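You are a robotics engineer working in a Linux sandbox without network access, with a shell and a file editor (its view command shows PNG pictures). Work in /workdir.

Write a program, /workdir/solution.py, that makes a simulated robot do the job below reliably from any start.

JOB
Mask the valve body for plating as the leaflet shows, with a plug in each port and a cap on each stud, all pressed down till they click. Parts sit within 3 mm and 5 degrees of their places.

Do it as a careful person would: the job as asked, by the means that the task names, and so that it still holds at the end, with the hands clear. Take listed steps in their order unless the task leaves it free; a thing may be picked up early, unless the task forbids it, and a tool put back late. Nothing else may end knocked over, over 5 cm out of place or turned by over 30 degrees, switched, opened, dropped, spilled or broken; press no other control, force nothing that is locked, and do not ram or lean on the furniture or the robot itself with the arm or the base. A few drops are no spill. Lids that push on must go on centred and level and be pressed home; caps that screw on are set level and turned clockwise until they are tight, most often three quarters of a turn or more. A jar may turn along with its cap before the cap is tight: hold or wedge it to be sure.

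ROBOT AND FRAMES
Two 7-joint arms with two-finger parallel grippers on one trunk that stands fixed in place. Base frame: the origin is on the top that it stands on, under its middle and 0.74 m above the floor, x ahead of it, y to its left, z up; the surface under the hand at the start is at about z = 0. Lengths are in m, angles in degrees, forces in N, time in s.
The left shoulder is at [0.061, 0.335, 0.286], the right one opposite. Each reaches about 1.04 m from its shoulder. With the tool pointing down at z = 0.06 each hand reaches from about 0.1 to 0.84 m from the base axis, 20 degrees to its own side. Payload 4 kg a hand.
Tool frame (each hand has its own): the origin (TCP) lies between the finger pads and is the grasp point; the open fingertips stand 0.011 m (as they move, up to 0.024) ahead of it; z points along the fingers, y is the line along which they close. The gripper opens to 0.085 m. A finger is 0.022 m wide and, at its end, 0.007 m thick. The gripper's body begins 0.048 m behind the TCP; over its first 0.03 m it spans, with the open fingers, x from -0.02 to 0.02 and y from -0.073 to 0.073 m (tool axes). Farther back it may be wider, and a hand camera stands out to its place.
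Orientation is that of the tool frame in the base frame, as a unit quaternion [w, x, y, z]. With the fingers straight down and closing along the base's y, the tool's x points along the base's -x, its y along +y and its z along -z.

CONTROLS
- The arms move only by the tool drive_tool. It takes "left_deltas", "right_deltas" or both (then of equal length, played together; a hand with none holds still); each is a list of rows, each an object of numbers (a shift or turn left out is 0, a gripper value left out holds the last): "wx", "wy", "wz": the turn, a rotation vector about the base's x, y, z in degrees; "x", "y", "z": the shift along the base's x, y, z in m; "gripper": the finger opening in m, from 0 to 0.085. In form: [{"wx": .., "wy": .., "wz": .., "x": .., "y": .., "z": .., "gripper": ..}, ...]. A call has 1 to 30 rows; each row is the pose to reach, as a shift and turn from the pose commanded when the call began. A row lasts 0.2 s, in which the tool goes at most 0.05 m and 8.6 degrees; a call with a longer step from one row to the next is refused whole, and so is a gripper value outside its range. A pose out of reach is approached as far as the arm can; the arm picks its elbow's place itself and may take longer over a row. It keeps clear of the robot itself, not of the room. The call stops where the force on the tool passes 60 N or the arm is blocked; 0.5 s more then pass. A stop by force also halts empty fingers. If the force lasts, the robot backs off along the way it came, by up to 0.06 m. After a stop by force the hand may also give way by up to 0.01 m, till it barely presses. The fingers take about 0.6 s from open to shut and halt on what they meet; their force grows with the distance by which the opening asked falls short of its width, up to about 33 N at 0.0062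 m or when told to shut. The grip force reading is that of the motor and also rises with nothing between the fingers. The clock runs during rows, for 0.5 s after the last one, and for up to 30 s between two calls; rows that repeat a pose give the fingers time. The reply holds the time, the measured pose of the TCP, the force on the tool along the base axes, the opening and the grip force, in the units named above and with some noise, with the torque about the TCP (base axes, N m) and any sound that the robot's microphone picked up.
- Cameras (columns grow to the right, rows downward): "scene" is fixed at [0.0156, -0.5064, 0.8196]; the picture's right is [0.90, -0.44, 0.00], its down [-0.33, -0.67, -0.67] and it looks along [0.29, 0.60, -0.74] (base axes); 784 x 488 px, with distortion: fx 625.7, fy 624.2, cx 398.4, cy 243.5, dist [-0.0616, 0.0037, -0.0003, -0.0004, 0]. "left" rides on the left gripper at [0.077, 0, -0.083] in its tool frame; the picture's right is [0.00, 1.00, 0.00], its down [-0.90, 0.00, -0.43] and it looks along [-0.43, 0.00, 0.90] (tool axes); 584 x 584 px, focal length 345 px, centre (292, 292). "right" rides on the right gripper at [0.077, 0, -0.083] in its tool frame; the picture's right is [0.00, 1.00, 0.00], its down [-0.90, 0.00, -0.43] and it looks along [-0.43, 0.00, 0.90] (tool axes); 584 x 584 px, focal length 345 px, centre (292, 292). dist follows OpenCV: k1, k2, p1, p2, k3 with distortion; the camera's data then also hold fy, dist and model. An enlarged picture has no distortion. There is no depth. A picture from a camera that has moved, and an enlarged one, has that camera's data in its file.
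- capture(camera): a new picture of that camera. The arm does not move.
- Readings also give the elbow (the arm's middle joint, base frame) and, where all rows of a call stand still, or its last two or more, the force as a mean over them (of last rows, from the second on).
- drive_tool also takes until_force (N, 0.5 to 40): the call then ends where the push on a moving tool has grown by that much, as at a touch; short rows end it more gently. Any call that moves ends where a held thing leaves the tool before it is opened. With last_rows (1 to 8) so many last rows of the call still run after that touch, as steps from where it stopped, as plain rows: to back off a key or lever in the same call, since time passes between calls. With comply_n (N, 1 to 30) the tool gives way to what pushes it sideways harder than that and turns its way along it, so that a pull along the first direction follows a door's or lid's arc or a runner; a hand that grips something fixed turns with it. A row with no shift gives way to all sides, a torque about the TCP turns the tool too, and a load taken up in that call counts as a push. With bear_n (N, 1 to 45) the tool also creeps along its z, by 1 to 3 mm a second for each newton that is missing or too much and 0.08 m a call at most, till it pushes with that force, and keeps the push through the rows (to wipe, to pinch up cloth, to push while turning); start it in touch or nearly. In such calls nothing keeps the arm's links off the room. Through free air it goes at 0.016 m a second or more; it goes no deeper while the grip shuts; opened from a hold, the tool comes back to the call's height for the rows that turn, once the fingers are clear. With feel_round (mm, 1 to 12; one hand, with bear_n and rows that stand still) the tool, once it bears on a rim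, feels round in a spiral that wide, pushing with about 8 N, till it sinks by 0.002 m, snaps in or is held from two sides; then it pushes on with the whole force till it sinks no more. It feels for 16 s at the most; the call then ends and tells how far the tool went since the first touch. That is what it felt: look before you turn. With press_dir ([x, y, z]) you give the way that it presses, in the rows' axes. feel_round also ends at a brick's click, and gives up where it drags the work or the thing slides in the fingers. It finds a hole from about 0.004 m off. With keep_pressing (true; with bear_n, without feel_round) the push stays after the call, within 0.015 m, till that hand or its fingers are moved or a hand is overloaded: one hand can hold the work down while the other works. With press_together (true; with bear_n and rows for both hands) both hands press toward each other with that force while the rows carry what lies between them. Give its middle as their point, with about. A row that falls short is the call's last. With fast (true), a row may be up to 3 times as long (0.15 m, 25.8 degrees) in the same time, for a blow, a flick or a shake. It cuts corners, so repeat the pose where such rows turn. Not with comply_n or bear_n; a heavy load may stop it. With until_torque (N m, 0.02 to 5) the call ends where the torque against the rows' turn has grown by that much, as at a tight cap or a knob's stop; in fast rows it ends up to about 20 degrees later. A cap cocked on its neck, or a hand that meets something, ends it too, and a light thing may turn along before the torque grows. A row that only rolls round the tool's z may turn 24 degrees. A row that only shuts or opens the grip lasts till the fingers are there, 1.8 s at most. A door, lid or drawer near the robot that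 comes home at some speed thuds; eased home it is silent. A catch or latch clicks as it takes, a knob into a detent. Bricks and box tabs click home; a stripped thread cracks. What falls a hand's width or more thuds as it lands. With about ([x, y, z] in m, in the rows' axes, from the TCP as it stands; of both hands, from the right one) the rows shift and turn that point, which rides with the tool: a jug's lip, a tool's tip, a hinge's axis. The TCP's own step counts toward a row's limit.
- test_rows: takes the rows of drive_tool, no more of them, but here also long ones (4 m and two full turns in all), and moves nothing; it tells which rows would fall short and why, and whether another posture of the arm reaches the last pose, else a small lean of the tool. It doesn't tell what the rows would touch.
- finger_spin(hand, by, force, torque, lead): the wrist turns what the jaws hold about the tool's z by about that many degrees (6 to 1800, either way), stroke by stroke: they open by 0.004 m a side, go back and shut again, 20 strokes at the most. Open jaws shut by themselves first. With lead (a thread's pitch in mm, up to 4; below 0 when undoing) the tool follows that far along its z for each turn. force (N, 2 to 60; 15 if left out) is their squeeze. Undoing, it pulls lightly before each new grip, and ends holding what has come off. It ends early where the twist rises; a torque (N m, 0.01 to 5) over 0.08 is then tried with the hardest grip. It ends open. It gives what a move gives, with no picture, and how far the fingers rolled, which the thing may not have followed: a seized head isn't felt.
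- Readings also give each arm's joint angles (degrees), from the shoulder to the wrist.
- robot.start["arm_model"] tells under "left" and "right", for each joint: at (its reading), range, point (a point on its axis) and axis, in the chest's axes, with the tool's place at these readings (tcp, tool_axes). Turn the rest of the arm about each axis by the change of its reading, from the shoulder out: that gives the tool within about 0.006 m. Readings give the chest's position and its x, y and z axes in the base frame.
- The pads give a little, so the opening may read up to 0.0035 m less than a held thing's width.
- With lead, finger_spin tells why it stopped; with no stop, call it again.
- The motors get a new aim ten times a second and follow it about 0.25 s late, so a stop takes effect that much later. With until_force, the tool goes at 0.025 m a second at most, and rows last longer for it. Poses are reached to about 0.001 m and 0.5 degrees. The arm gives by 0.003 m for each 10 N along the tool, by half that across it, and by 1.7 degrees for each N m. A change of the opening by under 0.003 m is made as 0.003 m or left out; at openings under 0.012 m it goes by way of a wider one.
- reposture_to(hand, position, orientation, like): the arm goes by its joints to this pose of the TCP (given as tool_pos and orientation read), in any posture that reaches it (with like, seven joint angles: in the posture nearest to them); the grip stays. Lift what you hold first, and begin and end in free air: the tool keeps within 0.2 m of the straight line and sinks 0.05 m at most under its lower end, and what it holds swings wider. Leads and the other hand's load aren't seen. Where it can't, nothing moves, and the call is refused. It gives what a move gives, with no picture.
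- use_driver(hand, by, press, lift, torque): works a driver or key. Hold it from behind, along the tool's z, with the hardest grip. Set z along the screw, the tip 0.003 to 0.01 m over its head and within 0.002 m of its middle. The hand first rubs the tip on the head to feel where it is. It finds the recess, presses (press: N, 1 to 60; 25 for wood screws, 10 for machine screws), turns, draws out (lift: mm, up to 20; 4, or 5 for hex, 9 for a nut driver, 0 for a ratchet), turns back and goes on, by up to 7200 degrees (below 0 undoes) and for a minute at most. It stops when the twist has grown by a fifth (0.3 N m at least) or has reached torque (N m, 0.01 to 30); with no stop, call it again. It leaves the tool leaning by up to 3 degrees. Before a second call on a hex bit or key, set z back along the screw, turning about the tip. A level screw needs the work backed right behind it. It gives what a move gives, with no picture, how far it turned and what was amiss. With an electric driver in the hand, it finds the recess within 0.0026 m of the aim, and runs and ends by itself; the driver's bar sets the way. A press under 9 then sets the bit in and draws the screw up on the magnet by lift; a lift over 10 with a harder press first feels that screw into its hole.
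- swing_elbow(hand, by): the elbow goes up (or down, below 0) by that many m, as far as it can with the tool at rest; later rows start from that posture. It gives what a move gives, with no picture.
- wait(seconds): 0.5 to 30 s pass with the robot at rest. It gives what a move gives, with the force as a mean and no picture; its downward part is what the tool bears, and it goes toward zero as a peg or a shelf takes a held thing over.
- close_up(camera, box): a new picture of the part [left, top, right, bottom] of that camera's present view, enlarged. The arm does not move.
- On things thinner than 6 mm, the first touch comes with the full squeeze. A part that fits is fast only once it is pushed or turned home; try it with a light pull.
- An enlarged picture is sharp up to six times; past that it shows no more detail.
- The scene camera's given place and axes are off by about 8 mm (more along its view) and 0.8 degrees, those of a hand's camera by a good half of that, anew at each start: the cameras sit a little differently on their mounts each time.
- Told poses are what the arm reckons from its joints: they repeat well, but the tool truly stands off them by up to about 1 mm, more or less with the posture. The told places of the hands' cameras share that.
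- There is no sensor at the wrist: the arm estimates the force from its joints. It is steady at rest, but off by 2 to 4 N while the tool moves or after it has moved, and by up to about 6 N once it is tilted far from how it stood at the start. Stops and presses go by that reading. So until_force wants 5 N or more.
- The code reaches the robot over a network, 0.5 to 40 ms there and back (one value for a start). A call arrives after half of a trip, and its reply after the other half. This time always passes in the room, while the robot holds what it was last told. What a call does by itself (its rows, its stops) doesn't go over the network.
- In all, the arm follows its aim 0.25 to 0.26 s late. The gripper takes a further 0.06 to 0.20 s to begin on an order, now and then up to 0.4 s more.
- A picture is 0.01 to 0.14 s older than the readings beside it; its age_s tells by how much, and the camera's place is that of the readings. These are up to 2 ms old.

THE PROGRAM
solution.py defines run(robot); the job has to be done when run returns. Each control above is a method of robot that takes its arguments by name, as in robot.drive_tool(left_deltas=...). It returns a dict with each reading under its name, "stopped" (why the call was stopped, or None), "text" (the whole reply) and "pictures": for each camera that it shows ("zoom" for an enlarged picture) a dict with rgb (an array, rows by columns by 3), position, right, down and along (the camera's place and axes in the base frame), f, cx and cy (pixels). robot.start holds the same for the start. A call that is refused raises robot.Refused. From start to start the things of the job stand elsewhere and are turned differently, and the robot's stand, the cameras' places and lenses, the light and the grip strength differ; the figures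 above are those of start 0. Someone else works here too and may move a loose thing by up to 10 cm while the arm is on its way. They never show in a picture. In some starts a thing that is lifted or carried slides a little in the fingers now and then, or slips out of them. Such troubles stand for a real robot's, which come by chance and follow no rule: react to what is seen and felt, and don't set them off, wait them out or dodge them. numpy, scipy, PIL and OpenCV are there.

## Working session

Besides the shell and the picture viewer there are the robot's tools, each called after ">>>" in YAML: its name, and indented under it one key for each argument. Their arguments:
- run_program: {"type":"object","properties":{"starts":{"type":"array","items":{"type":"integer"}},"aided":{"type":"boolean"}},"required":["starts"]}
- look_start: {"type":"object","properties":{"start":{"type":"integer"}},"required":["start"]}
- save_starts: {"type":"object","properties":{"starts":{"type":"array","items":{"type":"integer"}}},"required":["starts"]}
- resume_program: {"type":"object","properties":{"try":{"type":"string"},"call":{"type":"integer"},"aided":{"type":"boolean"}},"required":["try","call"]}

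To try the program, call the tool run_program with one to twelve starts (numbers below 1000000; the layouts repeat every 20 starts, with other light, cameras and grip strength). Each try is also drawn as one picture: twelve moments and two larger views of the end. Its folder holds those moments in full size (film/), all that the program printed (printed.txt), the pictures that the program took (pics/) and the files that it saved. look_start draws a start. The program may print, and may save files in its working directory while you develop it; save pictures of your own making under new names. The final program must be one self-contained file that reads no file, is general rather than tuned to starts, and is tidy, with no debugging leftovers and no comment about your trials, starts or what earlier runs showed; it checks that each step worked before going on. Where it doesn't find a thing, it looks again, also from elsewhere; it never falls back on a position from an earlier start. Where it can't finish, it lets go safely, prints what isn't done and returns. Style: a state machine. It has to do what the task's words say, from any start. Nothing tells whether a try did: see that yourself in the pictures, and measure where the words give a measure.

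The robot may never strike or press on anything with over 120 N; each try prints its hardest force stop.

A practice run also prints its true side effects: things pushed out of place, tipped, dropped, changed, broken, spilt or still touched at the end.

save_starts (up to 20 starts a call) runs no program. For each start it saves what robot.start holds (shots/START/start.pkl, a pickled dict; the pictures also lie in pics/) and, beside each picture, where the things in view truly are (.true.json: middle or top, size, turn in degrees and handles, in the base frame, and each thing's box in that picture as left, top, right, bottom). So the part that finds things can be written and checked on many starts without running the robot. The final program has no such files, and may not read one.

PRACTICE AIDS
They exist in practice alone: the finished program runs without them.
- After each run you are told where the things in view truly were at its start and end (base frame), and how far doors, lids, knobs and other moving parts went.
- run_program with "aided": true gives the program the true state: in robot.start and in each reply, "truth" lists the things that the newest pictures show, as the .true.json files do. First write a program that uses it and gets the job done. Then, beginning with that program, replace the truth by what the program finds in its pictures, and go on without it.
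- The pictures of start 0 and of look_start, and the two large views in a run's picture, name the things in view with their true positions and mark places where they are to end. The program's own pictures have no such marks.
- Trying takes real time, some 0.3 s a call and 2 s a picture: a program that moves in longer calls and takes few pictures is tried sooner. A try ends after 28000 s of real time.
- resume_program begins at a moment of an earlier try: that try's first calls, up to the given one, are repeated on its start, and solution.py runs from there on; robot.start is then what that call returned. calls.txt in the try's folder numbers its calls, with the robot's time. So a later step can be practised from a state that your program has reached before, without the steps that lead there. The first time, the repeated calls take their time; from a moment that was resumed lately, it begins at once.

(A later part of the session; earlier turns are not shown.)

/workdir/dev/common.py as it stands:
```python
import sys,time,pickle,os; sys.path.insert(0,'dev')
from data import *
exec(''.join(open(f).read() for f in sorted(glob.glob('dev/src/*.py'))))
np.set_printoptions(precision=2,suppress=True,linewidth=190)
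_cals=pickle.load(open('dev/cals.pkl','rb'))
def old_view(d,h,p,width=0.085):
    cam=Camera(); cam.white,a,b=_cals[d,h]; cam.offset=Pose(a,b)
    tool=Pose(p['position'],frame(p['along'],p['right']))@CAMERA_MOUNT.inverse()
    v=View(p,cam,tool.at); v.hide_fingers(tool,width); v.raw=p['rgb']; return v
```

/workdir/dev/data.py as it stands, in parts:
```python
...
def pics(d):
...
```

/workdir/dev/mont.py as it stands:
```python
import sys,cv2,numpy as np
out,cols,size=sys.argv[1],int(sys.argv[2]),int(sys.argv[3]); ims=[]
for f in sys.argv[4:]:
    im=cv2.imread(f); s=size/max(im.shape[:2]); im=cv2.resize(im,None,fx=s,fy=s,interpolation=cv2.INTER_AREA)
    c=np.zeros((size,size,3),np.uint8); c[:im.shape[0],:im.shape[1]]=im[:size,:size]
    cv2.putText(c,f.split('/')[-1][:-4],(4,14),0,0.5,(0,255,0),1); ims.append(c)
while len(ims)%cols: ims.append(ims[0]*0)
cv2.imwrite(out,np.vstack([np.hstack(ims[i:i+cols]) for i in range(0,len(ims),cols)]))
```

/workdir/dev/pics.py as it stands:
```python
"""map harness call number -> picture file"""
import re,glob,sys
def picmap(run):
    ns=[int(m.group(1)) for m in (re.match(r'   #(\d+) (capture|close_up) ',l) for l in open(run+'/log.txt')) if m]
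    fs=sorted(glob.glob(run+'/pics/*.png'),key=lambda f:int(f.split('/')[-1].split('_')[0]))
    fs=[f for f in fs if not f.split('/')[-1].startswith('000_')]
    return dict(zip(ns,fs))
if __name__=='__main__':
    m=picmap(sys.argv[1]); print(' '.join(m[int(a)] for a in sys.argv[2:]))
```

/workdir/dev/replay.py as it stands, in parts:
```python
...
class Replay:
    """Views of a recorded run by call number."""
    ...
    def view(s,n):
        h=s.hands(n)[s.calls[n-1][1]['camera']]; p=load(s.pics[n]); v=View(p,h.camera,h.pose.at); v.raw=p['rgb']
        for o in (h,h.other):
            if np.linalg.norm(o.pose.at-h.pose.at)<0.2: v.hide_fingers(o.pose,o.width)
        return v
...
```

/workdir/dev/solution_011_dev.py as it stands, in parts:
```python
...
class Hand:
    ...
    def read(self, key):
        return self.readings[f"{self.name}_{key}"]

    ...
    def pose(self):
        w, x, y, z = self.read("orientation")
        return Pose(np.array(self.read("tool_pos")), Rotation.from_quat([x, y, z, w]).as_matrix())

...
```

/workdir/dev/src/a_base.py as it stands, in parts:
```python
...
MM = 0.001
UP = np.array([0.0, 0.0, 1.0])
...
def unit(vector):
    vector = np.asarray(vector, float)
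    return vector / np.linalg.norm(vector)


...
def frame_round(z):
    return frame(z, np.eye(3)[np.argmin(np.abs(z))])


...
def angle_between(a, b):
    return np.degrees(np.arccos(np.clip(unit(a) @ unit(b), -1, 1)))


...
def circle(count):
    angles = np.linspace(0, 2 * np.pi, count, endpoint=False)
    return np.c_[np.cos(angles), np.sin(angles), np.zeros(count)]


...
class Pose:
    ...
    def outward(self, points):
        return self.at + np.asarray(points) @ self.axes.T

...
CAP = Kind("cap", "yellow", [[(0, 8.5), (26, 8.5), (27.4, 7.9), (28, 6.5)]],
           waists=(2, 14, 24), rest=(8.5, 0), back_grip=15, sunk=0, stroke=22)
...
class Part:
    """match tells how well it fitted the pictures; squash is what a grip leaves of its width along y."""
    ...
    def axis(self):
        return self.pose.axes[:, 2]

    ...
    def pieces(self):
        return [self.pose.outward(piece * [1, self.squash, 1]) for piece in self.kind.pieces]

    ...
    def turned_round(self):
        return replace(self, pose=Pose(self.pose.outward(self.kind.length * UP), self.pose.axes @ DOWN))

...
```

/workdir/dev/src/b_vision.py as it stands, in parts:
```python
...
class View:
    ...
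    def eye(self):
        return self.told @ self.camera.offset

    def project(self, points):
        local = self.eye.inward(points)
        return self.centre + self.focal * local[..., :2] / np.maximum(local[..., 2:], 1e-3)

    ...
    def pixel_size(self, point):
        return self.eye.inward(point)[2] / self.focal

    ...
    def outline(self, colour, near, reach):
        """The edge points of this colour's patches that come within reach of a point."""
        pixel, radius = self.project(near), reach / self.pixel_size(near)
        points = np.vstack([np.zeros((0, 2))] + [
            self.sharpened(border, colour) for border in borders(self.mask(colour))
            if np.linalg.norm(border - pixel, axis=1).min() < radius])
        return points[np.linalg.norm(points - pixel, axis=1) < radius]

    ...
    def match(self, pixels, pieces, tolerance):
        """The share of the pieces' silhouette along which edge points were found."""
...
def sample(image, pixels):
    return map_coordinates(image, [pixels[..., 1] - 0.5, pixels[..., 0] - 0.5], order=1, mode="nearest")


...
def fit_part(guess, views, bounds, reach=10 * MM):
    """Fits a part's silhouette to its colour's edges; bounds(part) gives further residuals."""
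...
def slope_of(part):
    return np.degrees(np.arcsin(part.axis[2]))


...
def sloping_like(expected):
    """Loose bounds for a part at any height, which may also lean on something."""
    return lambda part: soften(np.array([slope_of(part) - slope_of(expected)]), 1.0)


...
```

View /tmp/m.png

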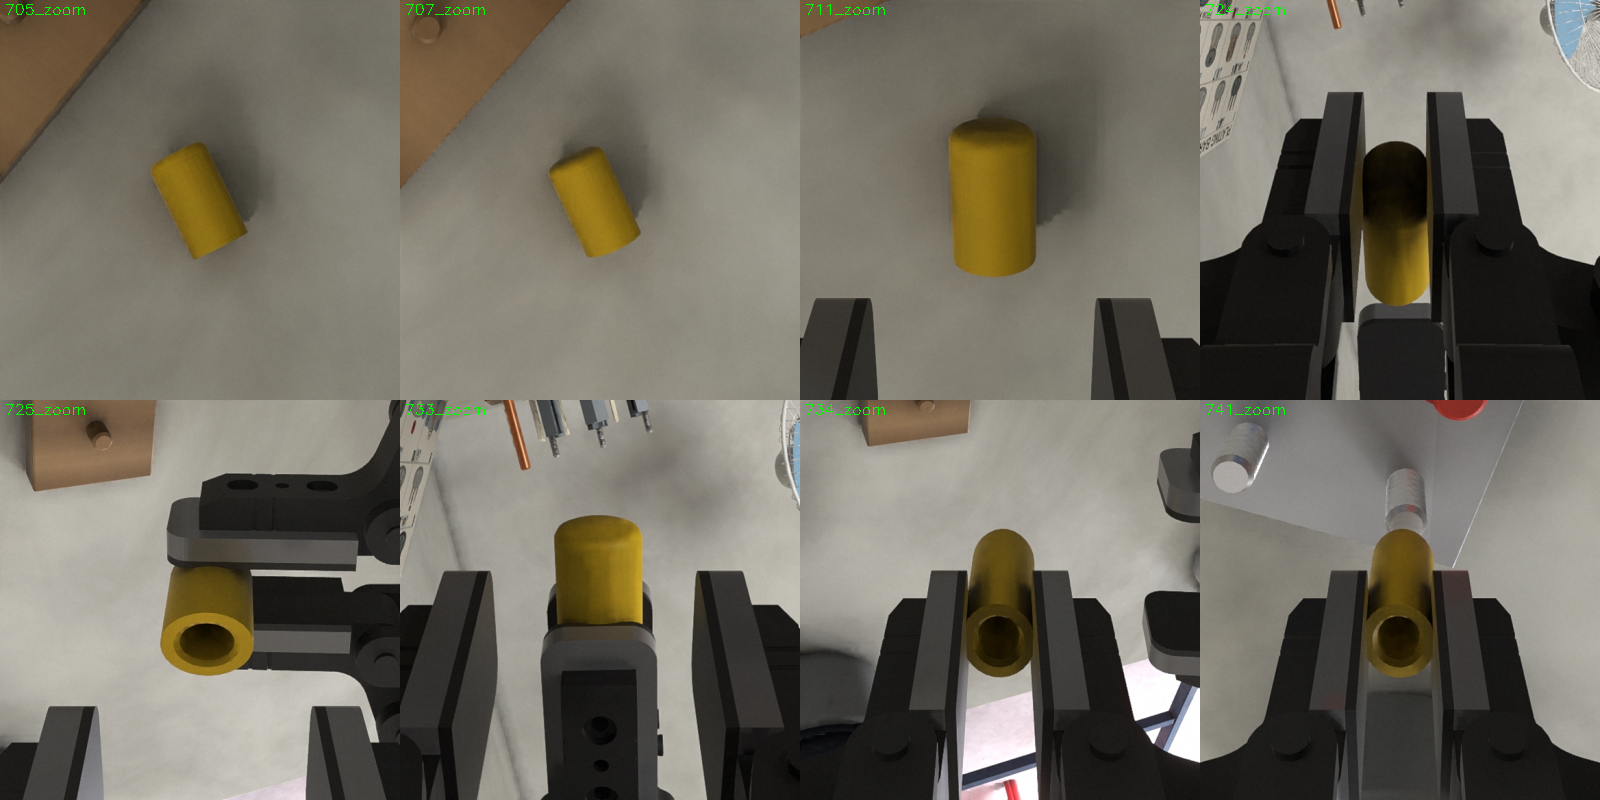

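```bash
cd /workdir
cat > dev/capset.py <<'EOF'
"""dataset of cap looks: (run, call, kind of look, believed part, truly right?)"""
exec(open('dev/replay.py').read())
def part_from(l,kind=None):
    v=[float(x) for x in re.findall(r'-?\d+\.\d*',l.split(' mid ')[1])]
    mid,ax=np.array(v[:3])*MM,unit(v[3:6]); k=kind or CAP
    return Part(k,Pose(mid-ax*k.length/2,frame_round(ax)))
def episodes(run):
    R=Replay(run); out=[]; cur=None; state=None; last=[]
    for l in R.log:
        if l.startswith('=='):
            state=l.split()[1]; last=[]
            if state=='INSPECT': cur=dict(run=run,lying=[],taker=[],ok=None,hover=[]); out.append(cur)
            if state=='CHECK' and cur and cur.get('pressed'): cur['ok']=True
            if state=='PRESS' and cur: cur['pressed']=True
        m=re.match(r'   #(\d+) close_up',l)
        if m: last.append(int(m.group(1)))
        if cur is None: continue
        if "doesn't go in" in l: cur['ok']=False; cur['pressed']=False
        if state=='INSPECT' and l.startswith('   find_part cap'): cur['part']=part_from(l); cur['lying']+=last[-2:]
        if 'part' not in cur: continue
        if state=='PICK' and l.startswith('   fit_part cap'): cur['part']=part_from(l); cur['lying'].append(last[-1])
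        if state=='PICK' and 'faces_right_way False' in l: cur['part']=cur['part'].turned_round()
        if state=='HAND_OVER' and l.startswith('   fit_part cap'): cur['taker'].append((last[-2],last[-1],part_from(l)))
        if state=='ALIGN' and l.startswith('   fit_part cap'): cur['hover'].append((last[-1],part_from(l)))
    return R,[e for e in out if 'part' in e]
RUNS=sorted(glob.glob('runs/011_*'))+sorted(glob.glob('runs/013_*'))
EOF
cat > dev/t_fillet.py <<'EOF'
exec(open('dev/capset.py').read())
def snug(guess,view):
    fit = fit_part(guess, [view], sloping_like(guess))
    gaps = view.gaps(view.outline('yellow', fit.middle, CAP.length), fit.pieces)
    return np.sum(1 / (1 + (gaps * view.pixel_size(fit.middle) / (0.2 * MM)) ** 2)) / max(len(gaps), 1)
for run in RUNS:
    R,eps=episodes(run)
    for e in eps:
        if e['ok'] is None: continue
        p=e['part'] if e['ok'] else e['part'].turned_round()
        print(run[5:],e['ok'],e['lying'],np.array([snug(p,v)-snug(p.turned_round(),v) for v in map(R.view,e['lying'])]), 'slope %.0f'%slope_of(p))
EOF
python3 dev/t_fillet.py
```

```text
011_start22 True [259, 261, 270] [0.09 0.12 0.09] slope 2
011_start22 True [332, 334, 343] [ 0.07 -0.03  0.09] slope -1
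011_start22 True [383, 385, 394] [ 0.08 -0.04  0.17] slope -1
011_start23 True [250, 252, 261] [0.05 0.11 0.08] slope 1
011_start23 True [303, 305, 314, 320] [ 0.06 -0.06  0.09  0.15] slope -0
011_start23 True [361, 363, 367] [0.07 0.1  0.1 ] slope -1
011_start24 True [254, 256, 260, 265] [ 0.04 -0.05  0.09  0.17] slope -3
011_start24 True [306, 308, 312] [0.03 0.13 0.14] slope 2
011_start24 True [354, 356, 360, 366] [ 0.   -0.08  0.06  0.07] slope -3
011_start25 True [222, 224, 228] [0.02 0.1  0.07] slope -2
011_start25 True [270, 272, 281] [0.07 0.16 0.11] slope 0
011_start25 True [320, 322, 327] [0.07 0.07 0.11] slope -1
011_start26 True [273, 275, 280] [ 0.04 -0.02  0.08] slope -3
011_start26 True [324, 326, 335, 340] [ 0.   -0.03  0.07  0.07] slope -4
011_start26 True [379, 381, 390] [0.06 0.08 0.1 ] slope -1
011_start27 True [257, 259, 268] [0.05 0.11 0.1 ] slope 1
011_start27 True [314, 316, 320] [ 0.06 -0.    0.15] slope -2
011_start27 True [360, 362, 366] [0.12 0.11 0.09] slope 2
011_start28 True [308, 310, 319] [0.06 0.1  0.1 ] slope -2
011_start28 True [384, 386, 390] [0.04 0.09 0.14] slope -2
011_start28 True [436, 438, 443] [0.06 0.05 0.1 ] slope 0
011_start29 True [383, 385, 395, 400] [ 0.03 -0.04  0.12  0.08] slope -3
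011_start29 True [466, 468, 472, 482] [ 0.04 -0.07  0.05  0.08] slope -2
011_start29 True [551, 553, 562] [0.04 0.08 0.1 ] slope 2
011_start33 True [266, 268, 277] [0.05 0.06 0.11] slope -1
011_start33 True [331, 333, 337] [0.03 0.09 0.08] slope 2
011_start33 True [377, 379, 383] [0.03 0.12 0.1 ] slope -2
011_start37 True [275, 277, 282] [0.04 0.1  0.1 ] slope -1
011_start37 True [323, 325, 334] [0.07 0.11 0.11] slope -0
011_start37 True [399, 401, 410] [0.04 0.12 0.11] slope -2
011_start38 True [295, 297, 306] [0.06 0.11 0.1 ] slope 0
011_start38 True [375, 377, 381] [0.03 0.04 0.09] slope -1
011_start38 True [422, 424, 434] [0.08 0.11 0.14] slope 1
011_start39 True [308, 311, 320] [0.1  0.13 0.08] slope 3
011_start39 True [360, 362, 366] [0.05 0.15 0.11] slope -2
011_start39 True [406, 408, 412] [0.02 0.03 0.06] slope -5
013_start0 True [540, 542, 546] [0.11 0.1  0.07] slope 2
013_start0 True [584, 586, 595] [0.06 0.05 0.1 ] slope -1
013_start0 True [633, 635, 639] [0.06 0.07 0.1 ] slope -1
013_start1 True [455, 457, 461] [0.05 0.11 0.1 ] slope 2
013_start1 True [543, 545, 549] [-0.    0.02  0.06] slope -3
013_start1 True [587, 589, 594] [ 0.12 -0.02  0.08] slope 2
013_start1 True [645, 647, 656] [0.11 0.1  0.11] slope 5
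013_start10 True [596, 598, 606] [0.05 0.11 0.1 ] slope 0
013_start10 False [646, 648, 652] [ 0.03 -0.09  0.05] slope -2
013_start11 True [530, 532, 536] [0.06 0.   0.08] slope -2
013_start11 True [581, 583, 593] [0.03 0.12 0.1 ] slope -2
013_start11 True [660, 662, 671] [0.06 0.11 0.08] slope -1
013_start12 True [386, 388, 392] [0.04 0.11 0.09] slope 1
013_start12 True [610, 612, 616, 626] [ 0.04 -0.07  0.05  0.1 ] slope -2
013_start12 True [667, 669, 674] [0.03 0.1  0.11] slope -1
013_start14 True [453, 455, 460] [0.06 0.07 0.17] slope -2
013_start14 True [505, 507, 516] [0.05 0.1  0.09] slope 2
013_start14 True [591, 593, 598] [0.06 0.09 0.1 ] slope -1
013_start15 True [425, 427, 432] [0.06 0.06 0.11] slope 2
013_start15 True [495, 497, 501] [0.   0.   0.01] slope 89
013_start15 True [522, 524, 528] [0.04 0.12 0.1 ] slope -2
013_start15 True [566, 568, 573] [0.02 0.14 0.1 ] slope -2
```

```bash
cd /workdir; cat > dev/t_fillet2.py <<'EOF'
exec(open('dev/capset.py').read())
tiles=[]
def tile(v,p):
    fits=[fit_part(g,[v],sloping_like(g)) for g in (p,p.turned_round())]
    c=v.project(p.middle); r=int(19*MM/v.pixel_size(p.middle)); Z=500/(2*r)
    M=np.float32([[Z,0,-(c[0]-r)*Z],[0,Z,-(c[1]-r)*Z]]); M2=M.copy(); M2[:,2]+=0.5*Z-0.5
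    im=cv2.warpAffine(v.raw,M2,(500,500),flags=cv2.INTER_CUBIC); im=np.uint8(np.clip(im*1.5,0,255)).copy()
    for f,col in zip(fits,[(0,255,0),(255,0,0)]):
        q=(v.project(f.pieces[0])-(c-r))*Z
        cv2.polylines(im,[cv2.convexHull(np.int32(q*16))],True,col,1,cv2.LINE_AA,shift=4)
    for q in (v.outline('yellow',p.middle,CAP.length)-(c-r))*Z: cv2.circle(im,tuple(np.int32(q)),1,(0,0,255),-1)
    return im
for run,first in [('runs/013_start10',646),('runs/011_start24',354)]:
    R,eps=episodes(run)
    for e in eps:
        if e['lying'][0]==first:
            p=e['part'] if e['ok'] else e['part'].turned_round()
            tiles.append(np.hstack([tile(R.view(n),p) for n in e['lying'][:3]]))
cv2.imwrite('/tmp/m.png',np.vstack(tiles)[...,::-1])
EOF
python3 dev/t_fillet2.py
```

```text
(no output)
```

View /tmp/m.png

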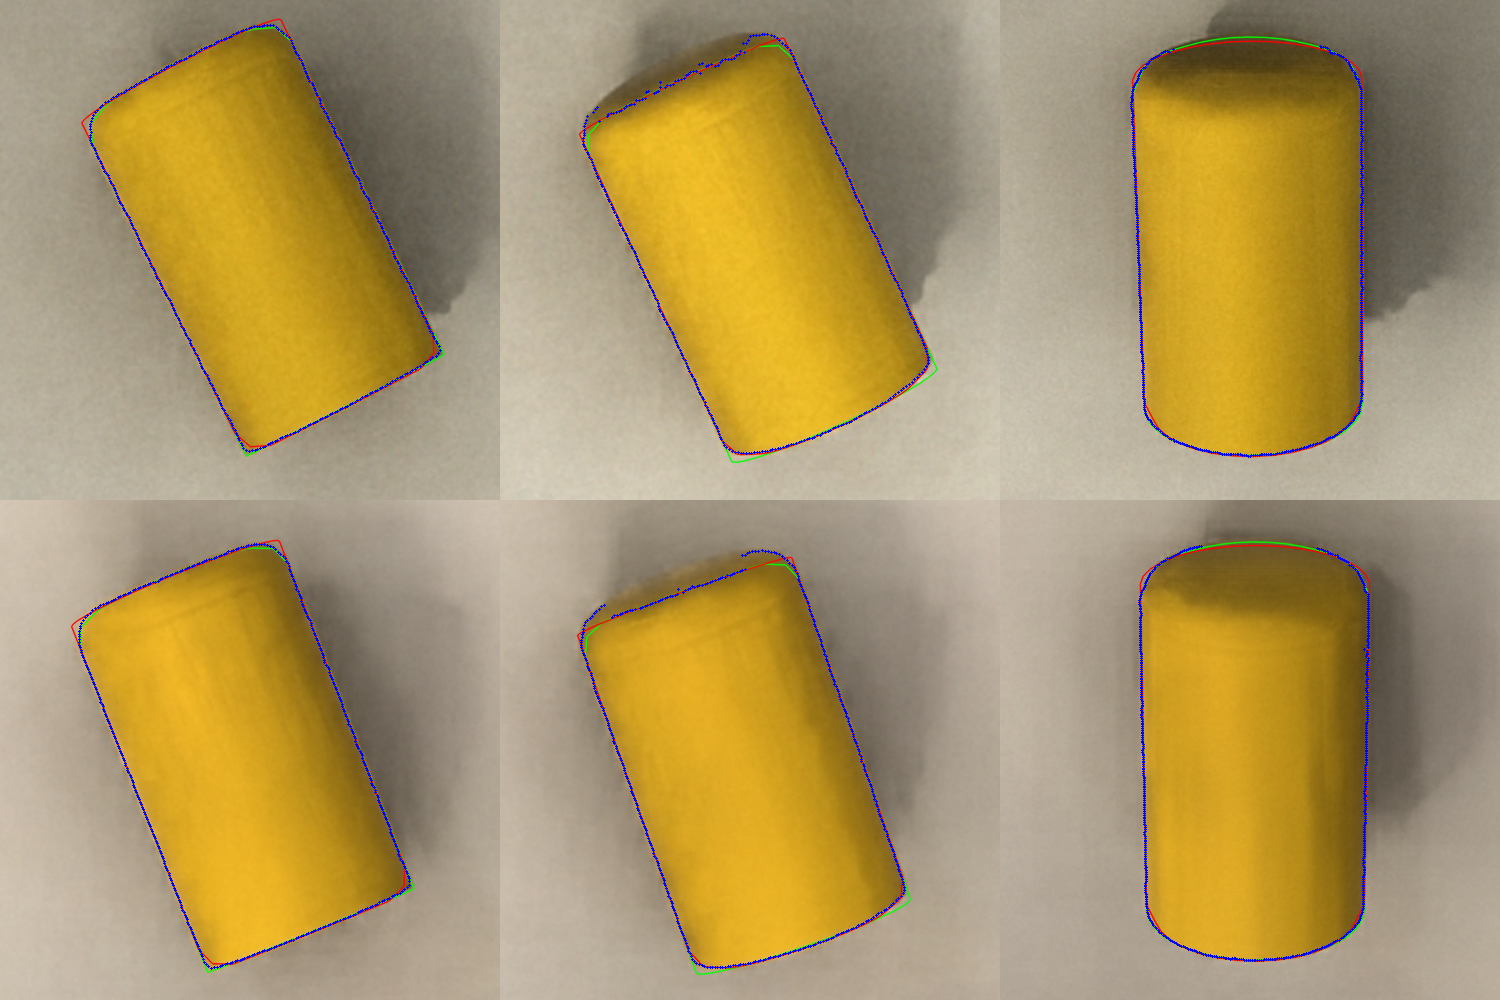

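```bash
cd /workdir; cat > dev/t_bore.py <<'EOF'
exec(open('dev/capset.py').read())
def face(p,v):
    back=p.pose.outward(CAP.length*UP); ang=angle_between(p.axis,v.eye.at-back)
    def ring(r): return sample(v.brightness,v.project(p.pose.outward(circle(24)*r*MM+CAP.length*UP)))
    inner=np.concatenate([ring(r) for r in (1,2,3)]); wide=np.concatenate([ring(r) for r in (1,2,3,4,5)])
    rim=ring(6.5)
    return ang,np.median(rim)-np.median(inner),np.percentile(wide,90)-np.percentile(wide,10)
rows=[];tiles=[]
for run in RUNS:
    R,eps=episodes(run)
    for e in eps:
        if e['ok'] is None: continue
        for n,p in [(b,p) for a,b,p in e['taker']]+e['hover']:
            v=R.view(n); f=face(p,v); rows.append((e['ok'],*f,run,n))
good=np.array([r[1:4] for r in rows if r[0]]); print(len(good)); print(np.percentile(good,[0,5,50,95,99,100],axis=0))
for r in rows:
    if not r[0]: print(r)
print(sorted([r for r in rows if r[0]],key=lambda r:-r[2])[:4])
for run in RUNS:
    R,eps=episodes(run)
    for e in eps:
        if abs(slope_of(e['part']))>60:
            p=e['part'] if e['part'].axis[2]>0 else e['part'].turned_round()
            print(run,e['lying'],e['part'].axis,[np.round(face(p,R.view(n)),2).tolist() for n in e['lying']]); tiles+=[R.pics[n] for n in e['lying']]
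print(' '.join(tiles))
EOF
python3 dev/t_bore.py | tee /tmp/o; python3 dev/mont.py /tmp/m.png 6 260 $(tail -1 /tmp/o)
```

```text
171
[[26.92 -0.23  0.07]
 [27.79 -0.14  0.13]
 [37.87  0.08  0.33]
 [41.23  0.37  0.59]
 [42.89  0.68  0.75]
 [45.25  0.75  1.01]]
(False, np.float64(32.01481037460683), np.float32(1.1107069), np.float32(1.032058), 'runs/013_start10', 666)
(False, np.float64(39.83927580333613), np.float32(0.8829745), np.float32(0.7499849), 'runs/013_start10', 674)
(False, np.float64(38.50408380038022), np.float32(0.9097719), np.float32(1.023346), 'runs/013_start10', 681)
(False, np.float64(40.40340581302619), np.float32(0.9265508), np.float32(0.820882), 'runs/013_start10', 689)
(False, np.float64(40.34108588472486), np.float32(0.8856902), np.float32(0.71714264), 'runs/013_start10', 697)
[(True, np.float64(35.383769815215466), np.float32(0.74956036), np.float32(0.5893383), 'runs/013_start1', 679), (True, np.float64(37.99693880750796), np.float32(0.74151933), np.float32(0.59317327), 'runs/013_start1', 570), (True, np.float64(37.481500198089414), np.float32(0.6566058), np.float32(0.79493934), 'runs/013_start1', 483), (True, np.float64(39.131464681192234), np.float32(0.42906934), np.float32(0.5925085), 'runs/011_start26', 305)]
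runs/013_start15 [495, 497, 501] [-0.01 -0.01  1.  ] [[3.27, -0.06, 0.11], [16.55, -0.08, 0.11], [32.37, -0.03, 0.13]]
runs/013_start16 [436, 438, 442] [-0.01  0.03 -1.  ] [[1.42, 1.68, 1.28], [15.27, 1.65, 1.22], [22.27, 1.57, 1.24]]
runs/013_start15/pics/550_zoom.png runs/013_start15/pics/552_zoom.png runs/013_start15/pics/556_zoom.png runs/013_start16/pics/489_zoom.png runs/013_start16/pics/491_zoom.png runs/013_start16/pics/496_zoom.png
```

View /tmp/m.png

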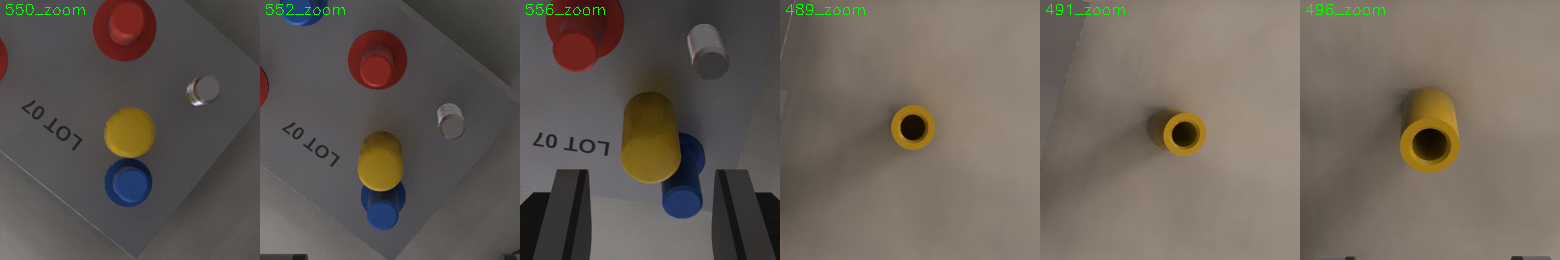

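```bash
cd /workdir; cat > dev/t_bore.py <<'EOF'
exec(open('dev/capset.py').read())
def face(p,v):
    def ring(r): return sample(v.brightness,v.project(p.pose.outward(circle(24)*r*MM*[1,p.squash,1]+CAP.length*UP)))
    d=ring(7)-ring(3)
    return np.median(d),np.percentile(d,25),np.percentile(d,10)
rows=[]
for run in RUNS:
    R,eps=episodes(run)
    for e in eps:
        if e['ok'] is None: continue
        for i,(a,n,p) in enumerate(e['taker']):
            rows.append((e['ok'],i,*face(p,R.view(n)),run,n))
for i in (0,1):
    good=np.array([r[2:5] for r in rows if r[0] and r[1]==i]); print(len(good)); print(np.percentile(good,[0,5,50,95,100],axis=0))
for r in rows:
    if not r[0]: print(r)
# pre-grasp views: the open front face
fr=[]
for run in RUNS:
    R,eps=episodes(run)
    for e in eps:
        if e['ok'] is None: continue
        n=e['lying'][-1]; v=R.view(n); p=e['part'].turned_round()
        fr.append((e['ok'],angle_between(p.axis,v.eye.at-p.middle),*face(p,v),run,n))
print(np.percentile([r[1:5] for r in fr if r[0]],[0,5,25,50,95,100],axis=0)); print([r for r in fr if not r[0]])
EOF
python3 dev/t_bore.py
```

```text
56
[[-0.22 -0.4  -0.79]
 [-0.18 -0.31 -0.72]
 [-0.08 -0.21 -0.35]
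 [ 0.   -0.1  -0.16]
 [ 0.04 -0.09 -0.11]]
56
[[-0.11 -0.27 -0.75]
 [ 0.09 -0.2  -0.69]
 [ 0.32 -0.   -0.47]
 [ 0.53  0.17 -0.33]
 [ 0.82  0.24 -0.24]]
(False, 0, np.float32(1.1996424), np.float32(1.0949146), np.float32(0.9779367), 'runs/013_start10', 666)
(False, 1, np.float32(0.90008295), np.float32(0.786685), np.float32(0.6468356), 'runs/013_start10', 674)
[[ 44.09  -0.03  -0.12  -0.21]
 [ 58.95   0.03  -0.09  -0.17]
 [ 61.55   0.31   0.06  -0.09]
 [ 62.74   0.43   0.16  -0.03]
 [ 74.44   0.63   0.41   0.25]
 [150.22   0.77   0.54   0.47]]
[(False, np.float64(66.6626778601643), np.float32(0.07237828), np.float32(0.019945294), np.float32(-0.0007271172), 'runs/013_start10', 652)]
```

```bash
cd /workdir; cat dev/ed.py; grep -h -B2 "best_grasp.*([0-9][0-9][0-9]*\.[0-9]s)" runs/013_start*/log.txt | grep -v "^==\|^--" | cut -c1-150
```

```text
def sub(f,a,b,n=1):
    p='dev/src/'+f; s=open(p).read(); assert s.count(a)==n,(f,a,s.count(a))
    open(p,'w').write(s.replace(a,b))
def between(f,a,b,new):
    p='dev/src/'+f; s=open(p).read(); i=s.index(a); j=s.index(b,i) if b else len(s)
    open(p,'w').write(s[:i]+new+s[j:])
   find_part small plug m1.00 mid [222.54  57.23  21.02] axis [-0.15  0.02 -0.99] low 0.0 (0.8s)
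   best_grasp left cost 12.0 w18 open30 lean 17 mid [ 4.94  0.29 19.31] axis [0.19 0.06 0.98] (252.2s)
   find_part small plug m1.00 mid [222.63  57.28  21.05] axis [-0.17  0.01 -0.99] low 0.0 (0.8s)
   best_grasp right cost 12.0 w18 open30 lean 17 mid [ 4.87  0.2  19.33] axis [0.17 0.04 0.98] (217.3s)
   find_part small plug m1.00 mid [222.43  57.14  21.02] axis [-0.15  0.02 -0.99] low 0.0 (0.6s)
   best_grasp left cost 12.0 w18 open30 lean 17 mid [ 4.92  0.28 19.31] axis [0.18 0.06 0.98] (272.5s)
   find_part small plug m0.90 mid [188.24 151.56  21.03] axis [ 0.01  0.16 -0.99] low 0.0 (0.8s)
   best_grasp right cost 8.5 w18 open30 lean 0 mid [-0.79 -0.06 19.34] axis [-0.16 -0.01  0.99] (479.9s)
   find_part cap m0.95 mid [ 113.46 -208.21    8.73] axis [ 0.52  0.86 -0.02] low 0.0 (0.4s)
   best_grasp left cost 9.1 w17 open29 lean 0 mid [ 8.   0.  18.2] axis [1.   0.   0.02] (14.2s)
   find_part large plug m0.94 mid [247.88 -59.81  16.87] axis [-0.28 -0.72 -0.63] low 0.0 (0.5s)
   best_grasp left cost 8.6 w23 open35 lean 0 mid [-0.13  0.   17.37] axis [0.77 0.   0.63] (21.5s)
   find_part cap m0.95 mid [ 437.57 -217.16    8.81] axis [-0.68  0.73 -0.03] low 0.0 (0.5s)
   best_grasp right cost 9.0 w17 open29 lean 0 mid [-0.   -0.   18.12] axis [1.   0.   0.03] (13.5s)
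   find_part cap m1.00 mid [376.59 -87.02   9.06] axis [ 0.91 -0.41  0.04] low 0.0 (0.6s)
   best_grasp right cost 9.0 w17 open29 lean 0 mid [-0.    0.   17.87] axis [ 1.   -0.   -0.04] (19.5s)
   find_part cap m0.96 mid [166.35   5.42   8.57] axis [0.89 0.46 0.01] low 0.0 (0.5s)
   best_grasp right cost 8.0 w17 open29 lean 0 mid [12.   -0.   18.36] axis [ 1.   -0.   -0.01] (11.1s)
   find_part cap m0.77 mid [178.6  -30.77  14.2 ] axis [-0.03  0.01 -1.  ] low 0.0 (0.6s)
   best_grasp left cost 8.0 w17 open29 lean 0 mid [-0.09  0.38 26.43] axis [-0.01  0.03  1.  ] (295.0s)
```

```bash
cd /workdir; grep -n "INJECT\|SETBACK\|^== SURVEY\|^== TAMP\|^== PUT_DOWN\|REFUSED" runs/013_start1/log.txt | cut -c1-170; echo; grep -n "INJECT\|SETBACK\|^== SURVEY\|^== TAMP\|^== PUT_DOWN\|REFUSED" runs/013_start0/log.txt | cut -c1-170
```

```text
10:== SURVEY site 0 left call 8 real 25
339:!! SETBACK hand_over the right hand was stopped: stopped (right hand): the held thing left the tool; the commanded pose is now the measured one
349:!! SETBACK check a part isn't in its site
352:== SURVEY site 3 right call 199 real 561
406:== PUT_DOWN site 3 right call 236 real 686
409:** INJECT drop at [238.7 -22.3 293. ] yaw 40.7
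412:!! SETBACK put_down injected: the held thing left the tool
421:!! SETBACK check a part isn't in its site
424:== SURVEY site 3 right call 241 real 699
555:== PUT_DOWN site 4 right call 322 real 927
627:** INJECT drop at [240.1  43.9 221.4] yaw -64.3
630:!! SETBACK align injected: the held thing left the tool
641:!! SETBACK check a part isn't in its site
644:== SURVEY site 4 right call 375 real 1057
722:** INJECT drop at [238.   42.3 221.1] yaw -64.6
725:!! SETBACK align injected: the held thing left the tool
736:!! SETBACK check a part isn't in its site
739:== SURVEY site 4 right call 432 real 1189
827:** INJECT valve belief [260.13  -9.62  42.  ] yaw -89.1 -> [250.83 -36.25  42.  ] yaw -74.3
847:!! SETBACK check a part isn't in its site
850:== SURVEY site 4 right call 500 real 1357
902:== PUT_DOWN site 4 left call 533 real 1447
1019:   #600 REFUSED reposture_to it found no way there; nothing moved
1153:** INJECT valve belief [259.98  -9.94  42.  ] yaw -89.1 -> [210.25   2.34  42.  ] yaw -113.7

10:== SURVEY site 0 left call 8 real 19
141:** INJECT drop at [216.2 -26.6 210.7] yaw -66.1
144:!! SETBACK align injected: the held thing left the tool
148:== SURVEY site 0 right call 81 real 252
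376:** INJECT drop at [147.2 -90.7 216. ] yaw 17.6
379:!! SETBACK align injected: the held thing left the tool
388:!! SETBACK check a part isn't in its site
391:== SURVEY site 2 left call 235 real 699
438:== PUT_DOWN site 2 right call 265 real 775
493:** INJECT drop at [ 290.4 -117.2  206. ] yaw 100.9
496:!! SETBACK hand_over injected: the held thing left the tool
500:== SURVEY site 2 right call 298 real 892
576:** INJECT drop at [260.3  -8.  208.2] yaw 10.4
579:!! SETBACK align injected: the held thing left the tool
583:== SURVEY site 2 right call 354 real 1048
630:!! SETBACK pick the small plug isn't where it was
728:!! SETBACK pick the small plug isn't where it was
732:== SURVEY site 3 right call 439 real 1911
779:== PUT_DOWN site 3 left call 469 real 2276
853:** INJECT valve belief [172.82 -78.63  41.25] yaw 45.3 -> [ 185.33 -111.53   41.25] yaw 41.4
```

```bash
cd /workdir; sed -n '600,632p;700,730p;755,782p' runs/013_start0/log.txt | grep -v "repos\|search_valve" | cut -c1-170
```

```text
   #371 capture left
   #373 capture left
   find_leaflet [ 0.48 -0.08  0.  ] half [0.1  0.22 0.15] (0.7s)
   spots [('large plug', [0.37, -0.458]), ('small plug', [0.303, 0.165]), ('small plug', [0.218, 0.062]), ('cap', [0.342, -0.066]), ('cap', [0.27, 0.033]), ('cap', [0.203
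== CHOOSE site 2 left call 373 real 1098
== INSPECT site 2 left call 373 real 1098
   #376 capture left
   #377 close_up left
   #379 close_up left
   fit_part small plug m1.00 mid [222.54  57.23  21.15] axis [-0.15  0.02 -0.99] low 0.1 d [ 1.65  2.16 -1.37] (0.2s)
   fit_part small plug m0.09 mid [222.56  55.69  37.15] axis [ 0.7   0.71 -0.02] low 28.2 d [ 1.67  0.62 14.56] (0.1s)
   fit_part small plug m0.97 mid [223.68  56.78  30.79] axis [ 0.09 -0.08  0.99] low 10.0 d [ 2.79  1.71 -3.77] (0.1s)
   fit_part small plug m1.00 mid [222.76  57.64  21.1 ] axis [-0.11  0.1  -0.99] low 0.1 d [  1.87   2.58 -13.46] (0.1s)
   fit_part small plug m1.00 mid [222.54  57.12  21.15] axis [-0.15 -0.   -0.99] low 0.1 d [ 0.01 -0.11 -0.  ] (0.0s)
   fit_part small plug m1.00 mid [222.54  57.43  21.12] axis [-0.14  0.05 -0.99] low 0.1 d [-0.    0.2  -0.04] (0.0s)
   find_part small plug m1.00 mid [222.54  57.23  21.02] axis [-0.15  0.02 -0.99] low 0.0 (0.8s)
== PLAN site 2 left call 379 real 1111
   best_grasp left cost 12.0 w18 open30 lean 17 mid [ 4.94  0.29 19.31] axis [0.19 0.06 0.98] (252.2s)
== PICK site 2 left call 379 real 1455
   #383 drive l t807 [245.1  67.4 115.1] F [-1.7, 2.1, -0.1] w28.8    q 
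   #384 close_up left
   fit_part small plug m0.52 mid [223.64  57.27  21.01] axis [ 0.09  0.1  -0.99] low 0.0 d [ 1.1   0.04 -0.01] (0.1s)
!! SETBACK pick the small plug isn't where it was
== RECOVER site 2 left call 384 real 1492
   #385 drive l t808 [263.6  77.2 210.6] F [-2.2, 0.6, -1.2] w28.8    q 
== CHECK site 2 right call 428 real 1620
   #429 close_up right
   fit_valve [172.78 -78.37  41.25] yaw 45.1 [1.   1.   1.   0.94] (0.1s)
   covered (0, 0.98) (0.0s)
   covered (1, 0.98) (0.0s)
   covered (2, 0.96) (0.0s)
== CHOOSE site 3 right call 429 real 1621
== INSPECT site 3 right call 429 real 1621
   #431 capture right
   #432 close_up right
   #434 close_up right
   fit_part small plug m0.87 mid [221.97  56.46  21.79] axis [-0.31 -0.17 -0.94] low 0.8 d [ 1.22  2.21 -0.73] (0.2s)
   fit_part small plug m0.10 mid [225.4   57.32  41.55] axis [ 0.77  0.59 -0.24] low 31.2 d [ 4.65  3.07 18.97] (0.2s)
   fit_part small plug m0.91 mid [224.09  57.26  31.65] axis [0.13 0.   0.99] low 10.9 d [ 3.34  3.01 -2.91] (0.1s)
   fit_part small plug m1.00 mid [222.63  57.28  21.54] axis [-0.17  0.01 -0.99] low 0.5 d [  1.88   3.03 -13.02] (0.1s)
   fit_part small plug m1.00 mid [222.73  57.04  21.54] axis [-0.15 -0.07 -0.99] low 0.5 d [ 0.11 -0.24  0.  ] (0.0s)
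   fit_part small plug m1.00 mid [222.68  57.27  21.49] axis [-0.16  0.06 -0.98] low 0.4 d [ 0.05 -0.02 -0.05] (0.0s)
   find_part small plug m1.00 mid [222.63  57.28  21.05] axis [-0.17  0.01 -0.99] low 0.0 (0.8s)
== PLAN site 3 right call 434 real 1633
   best_grasp right cost 12.0 w18 open30 lean 17 mid [ 4.87  0.2  19.33] axis [0.17 0.04 0.98] (217.3s)
== PICK site 3 right call 434 real 1885
   #437 drive r t920 [246.1  67.1 115.2] F [-0.5, 0.0, 1.1] w29.7    q 
   #438 close_up right
   fit_part small plug m0.48 mid [223.85  58.26  21.03] axis [ 0.1   0.12 -0.99] low -0.0 d [ 1.22  0.97 -0.02] (0.1s)
!! SETBACK pick the small plug isn't where it was
== RECOVER site 3 right call 438 real 1910
   #439 drive r t922 [264.7  76.5 210.5] F [-0.8, -1.0, 1.0] w29.7    q 
   #457 close_up left
   #459 close_up left
   fit_part small plug m1.00 mid [222.43  57.14  21.18] axis [-0.15  0.02 -0.99] low 0.2 d [ 1.62  2.03 -1.34] (0.1s)
   fit_part small plug m0.09 mid [223.07  55.17  38.58] axis [ 0.69  0.73 -0.02] low 29.6 d [ 2.26  0.05 15.99] (0.1s)
   fit_part small plug m0.98 mid [223.59  56.71  30.78] axis [ 0.09 -0.08  0.99] low 10.0 d [ 2.78  1.6  -3.78] (0.0s)
   fit_part small plug m1.00 mid [222.67  57.58  21.14] axis [-0.11  0.1  -0.99] low 0.1 d [  1.86   2.46 -13.42] (0.1s)
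   fit_part small plug m1.00 mid [222.43  57.05  21.18] axis [-0.15 -0.   -0.99] low 0.2 d [ 0.   -0.09  0.  ] (0.0s)
   fit_part small plug m1.00 mid [222.45  57.39  21.15] axis [-0.14  0.06 -0.99] low 0.1 d [ 0.02  0.24 -0.03] (0.0s)
   find_part small plug m1.00 mid [222.43  57.14  21.02] axis [-0.15  0.02 -0.99] low 0.0 (0.6s)
== PLAN site 3 left call 459 real 1965
   best_grasp left cost 12.0 w18 open30 lean 17 mid [ 4.92  0.28 19.31] axis [0.18 0.06 0.98] (272.5s)
== PICK site 3 left call 459 real 2238
   #463 drive l t1010 [245.4  67.5 115.1] F [-1.1, 1.6, 0.2] w28.8    q 
   #464 close_up left
   fit_part small plug m0.58 mid [222.7   56.68  21.04] axis [-0.12 -0.08 -0.99] low 0.0 d [ 0.27 -0.46  0.02] (0.1s)
   #465 drive l t1012 [233.9  59.2  69.3] F [-1.0, 1.6, 0.8] w28.8 {'until_force': 10}   q 
   #466 drive l t1014 [225.9  54.7  40.6] F [-1.4, -0.7, 2.2] w28.8 {'until_force': 10}   q 
   #467 drive l t1016 [225.9  54.7  40.8] F [-1.6, -0.8, 2.9] w17.3    q 
   #468 drive l t1018 [233.9  59.3  69.1] F [-3.0, 2.2, -0.4] w17.3 {'until_force': 15}   q 
   #469 drive l t1019 [272.4  81.2 213.2] F [-0.9, 0.6, 0.6] w17.3    q 
== PUT_DOWN site 3 left call 469 real 2276
   #472 capture left
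```

```bash
cd /workdir; python3 dev/mont.py /tmp/m.png 4 380 $(python3 dev/pics.py runs/013_start0 377 379 384 464)
```

```text
(no output)
```

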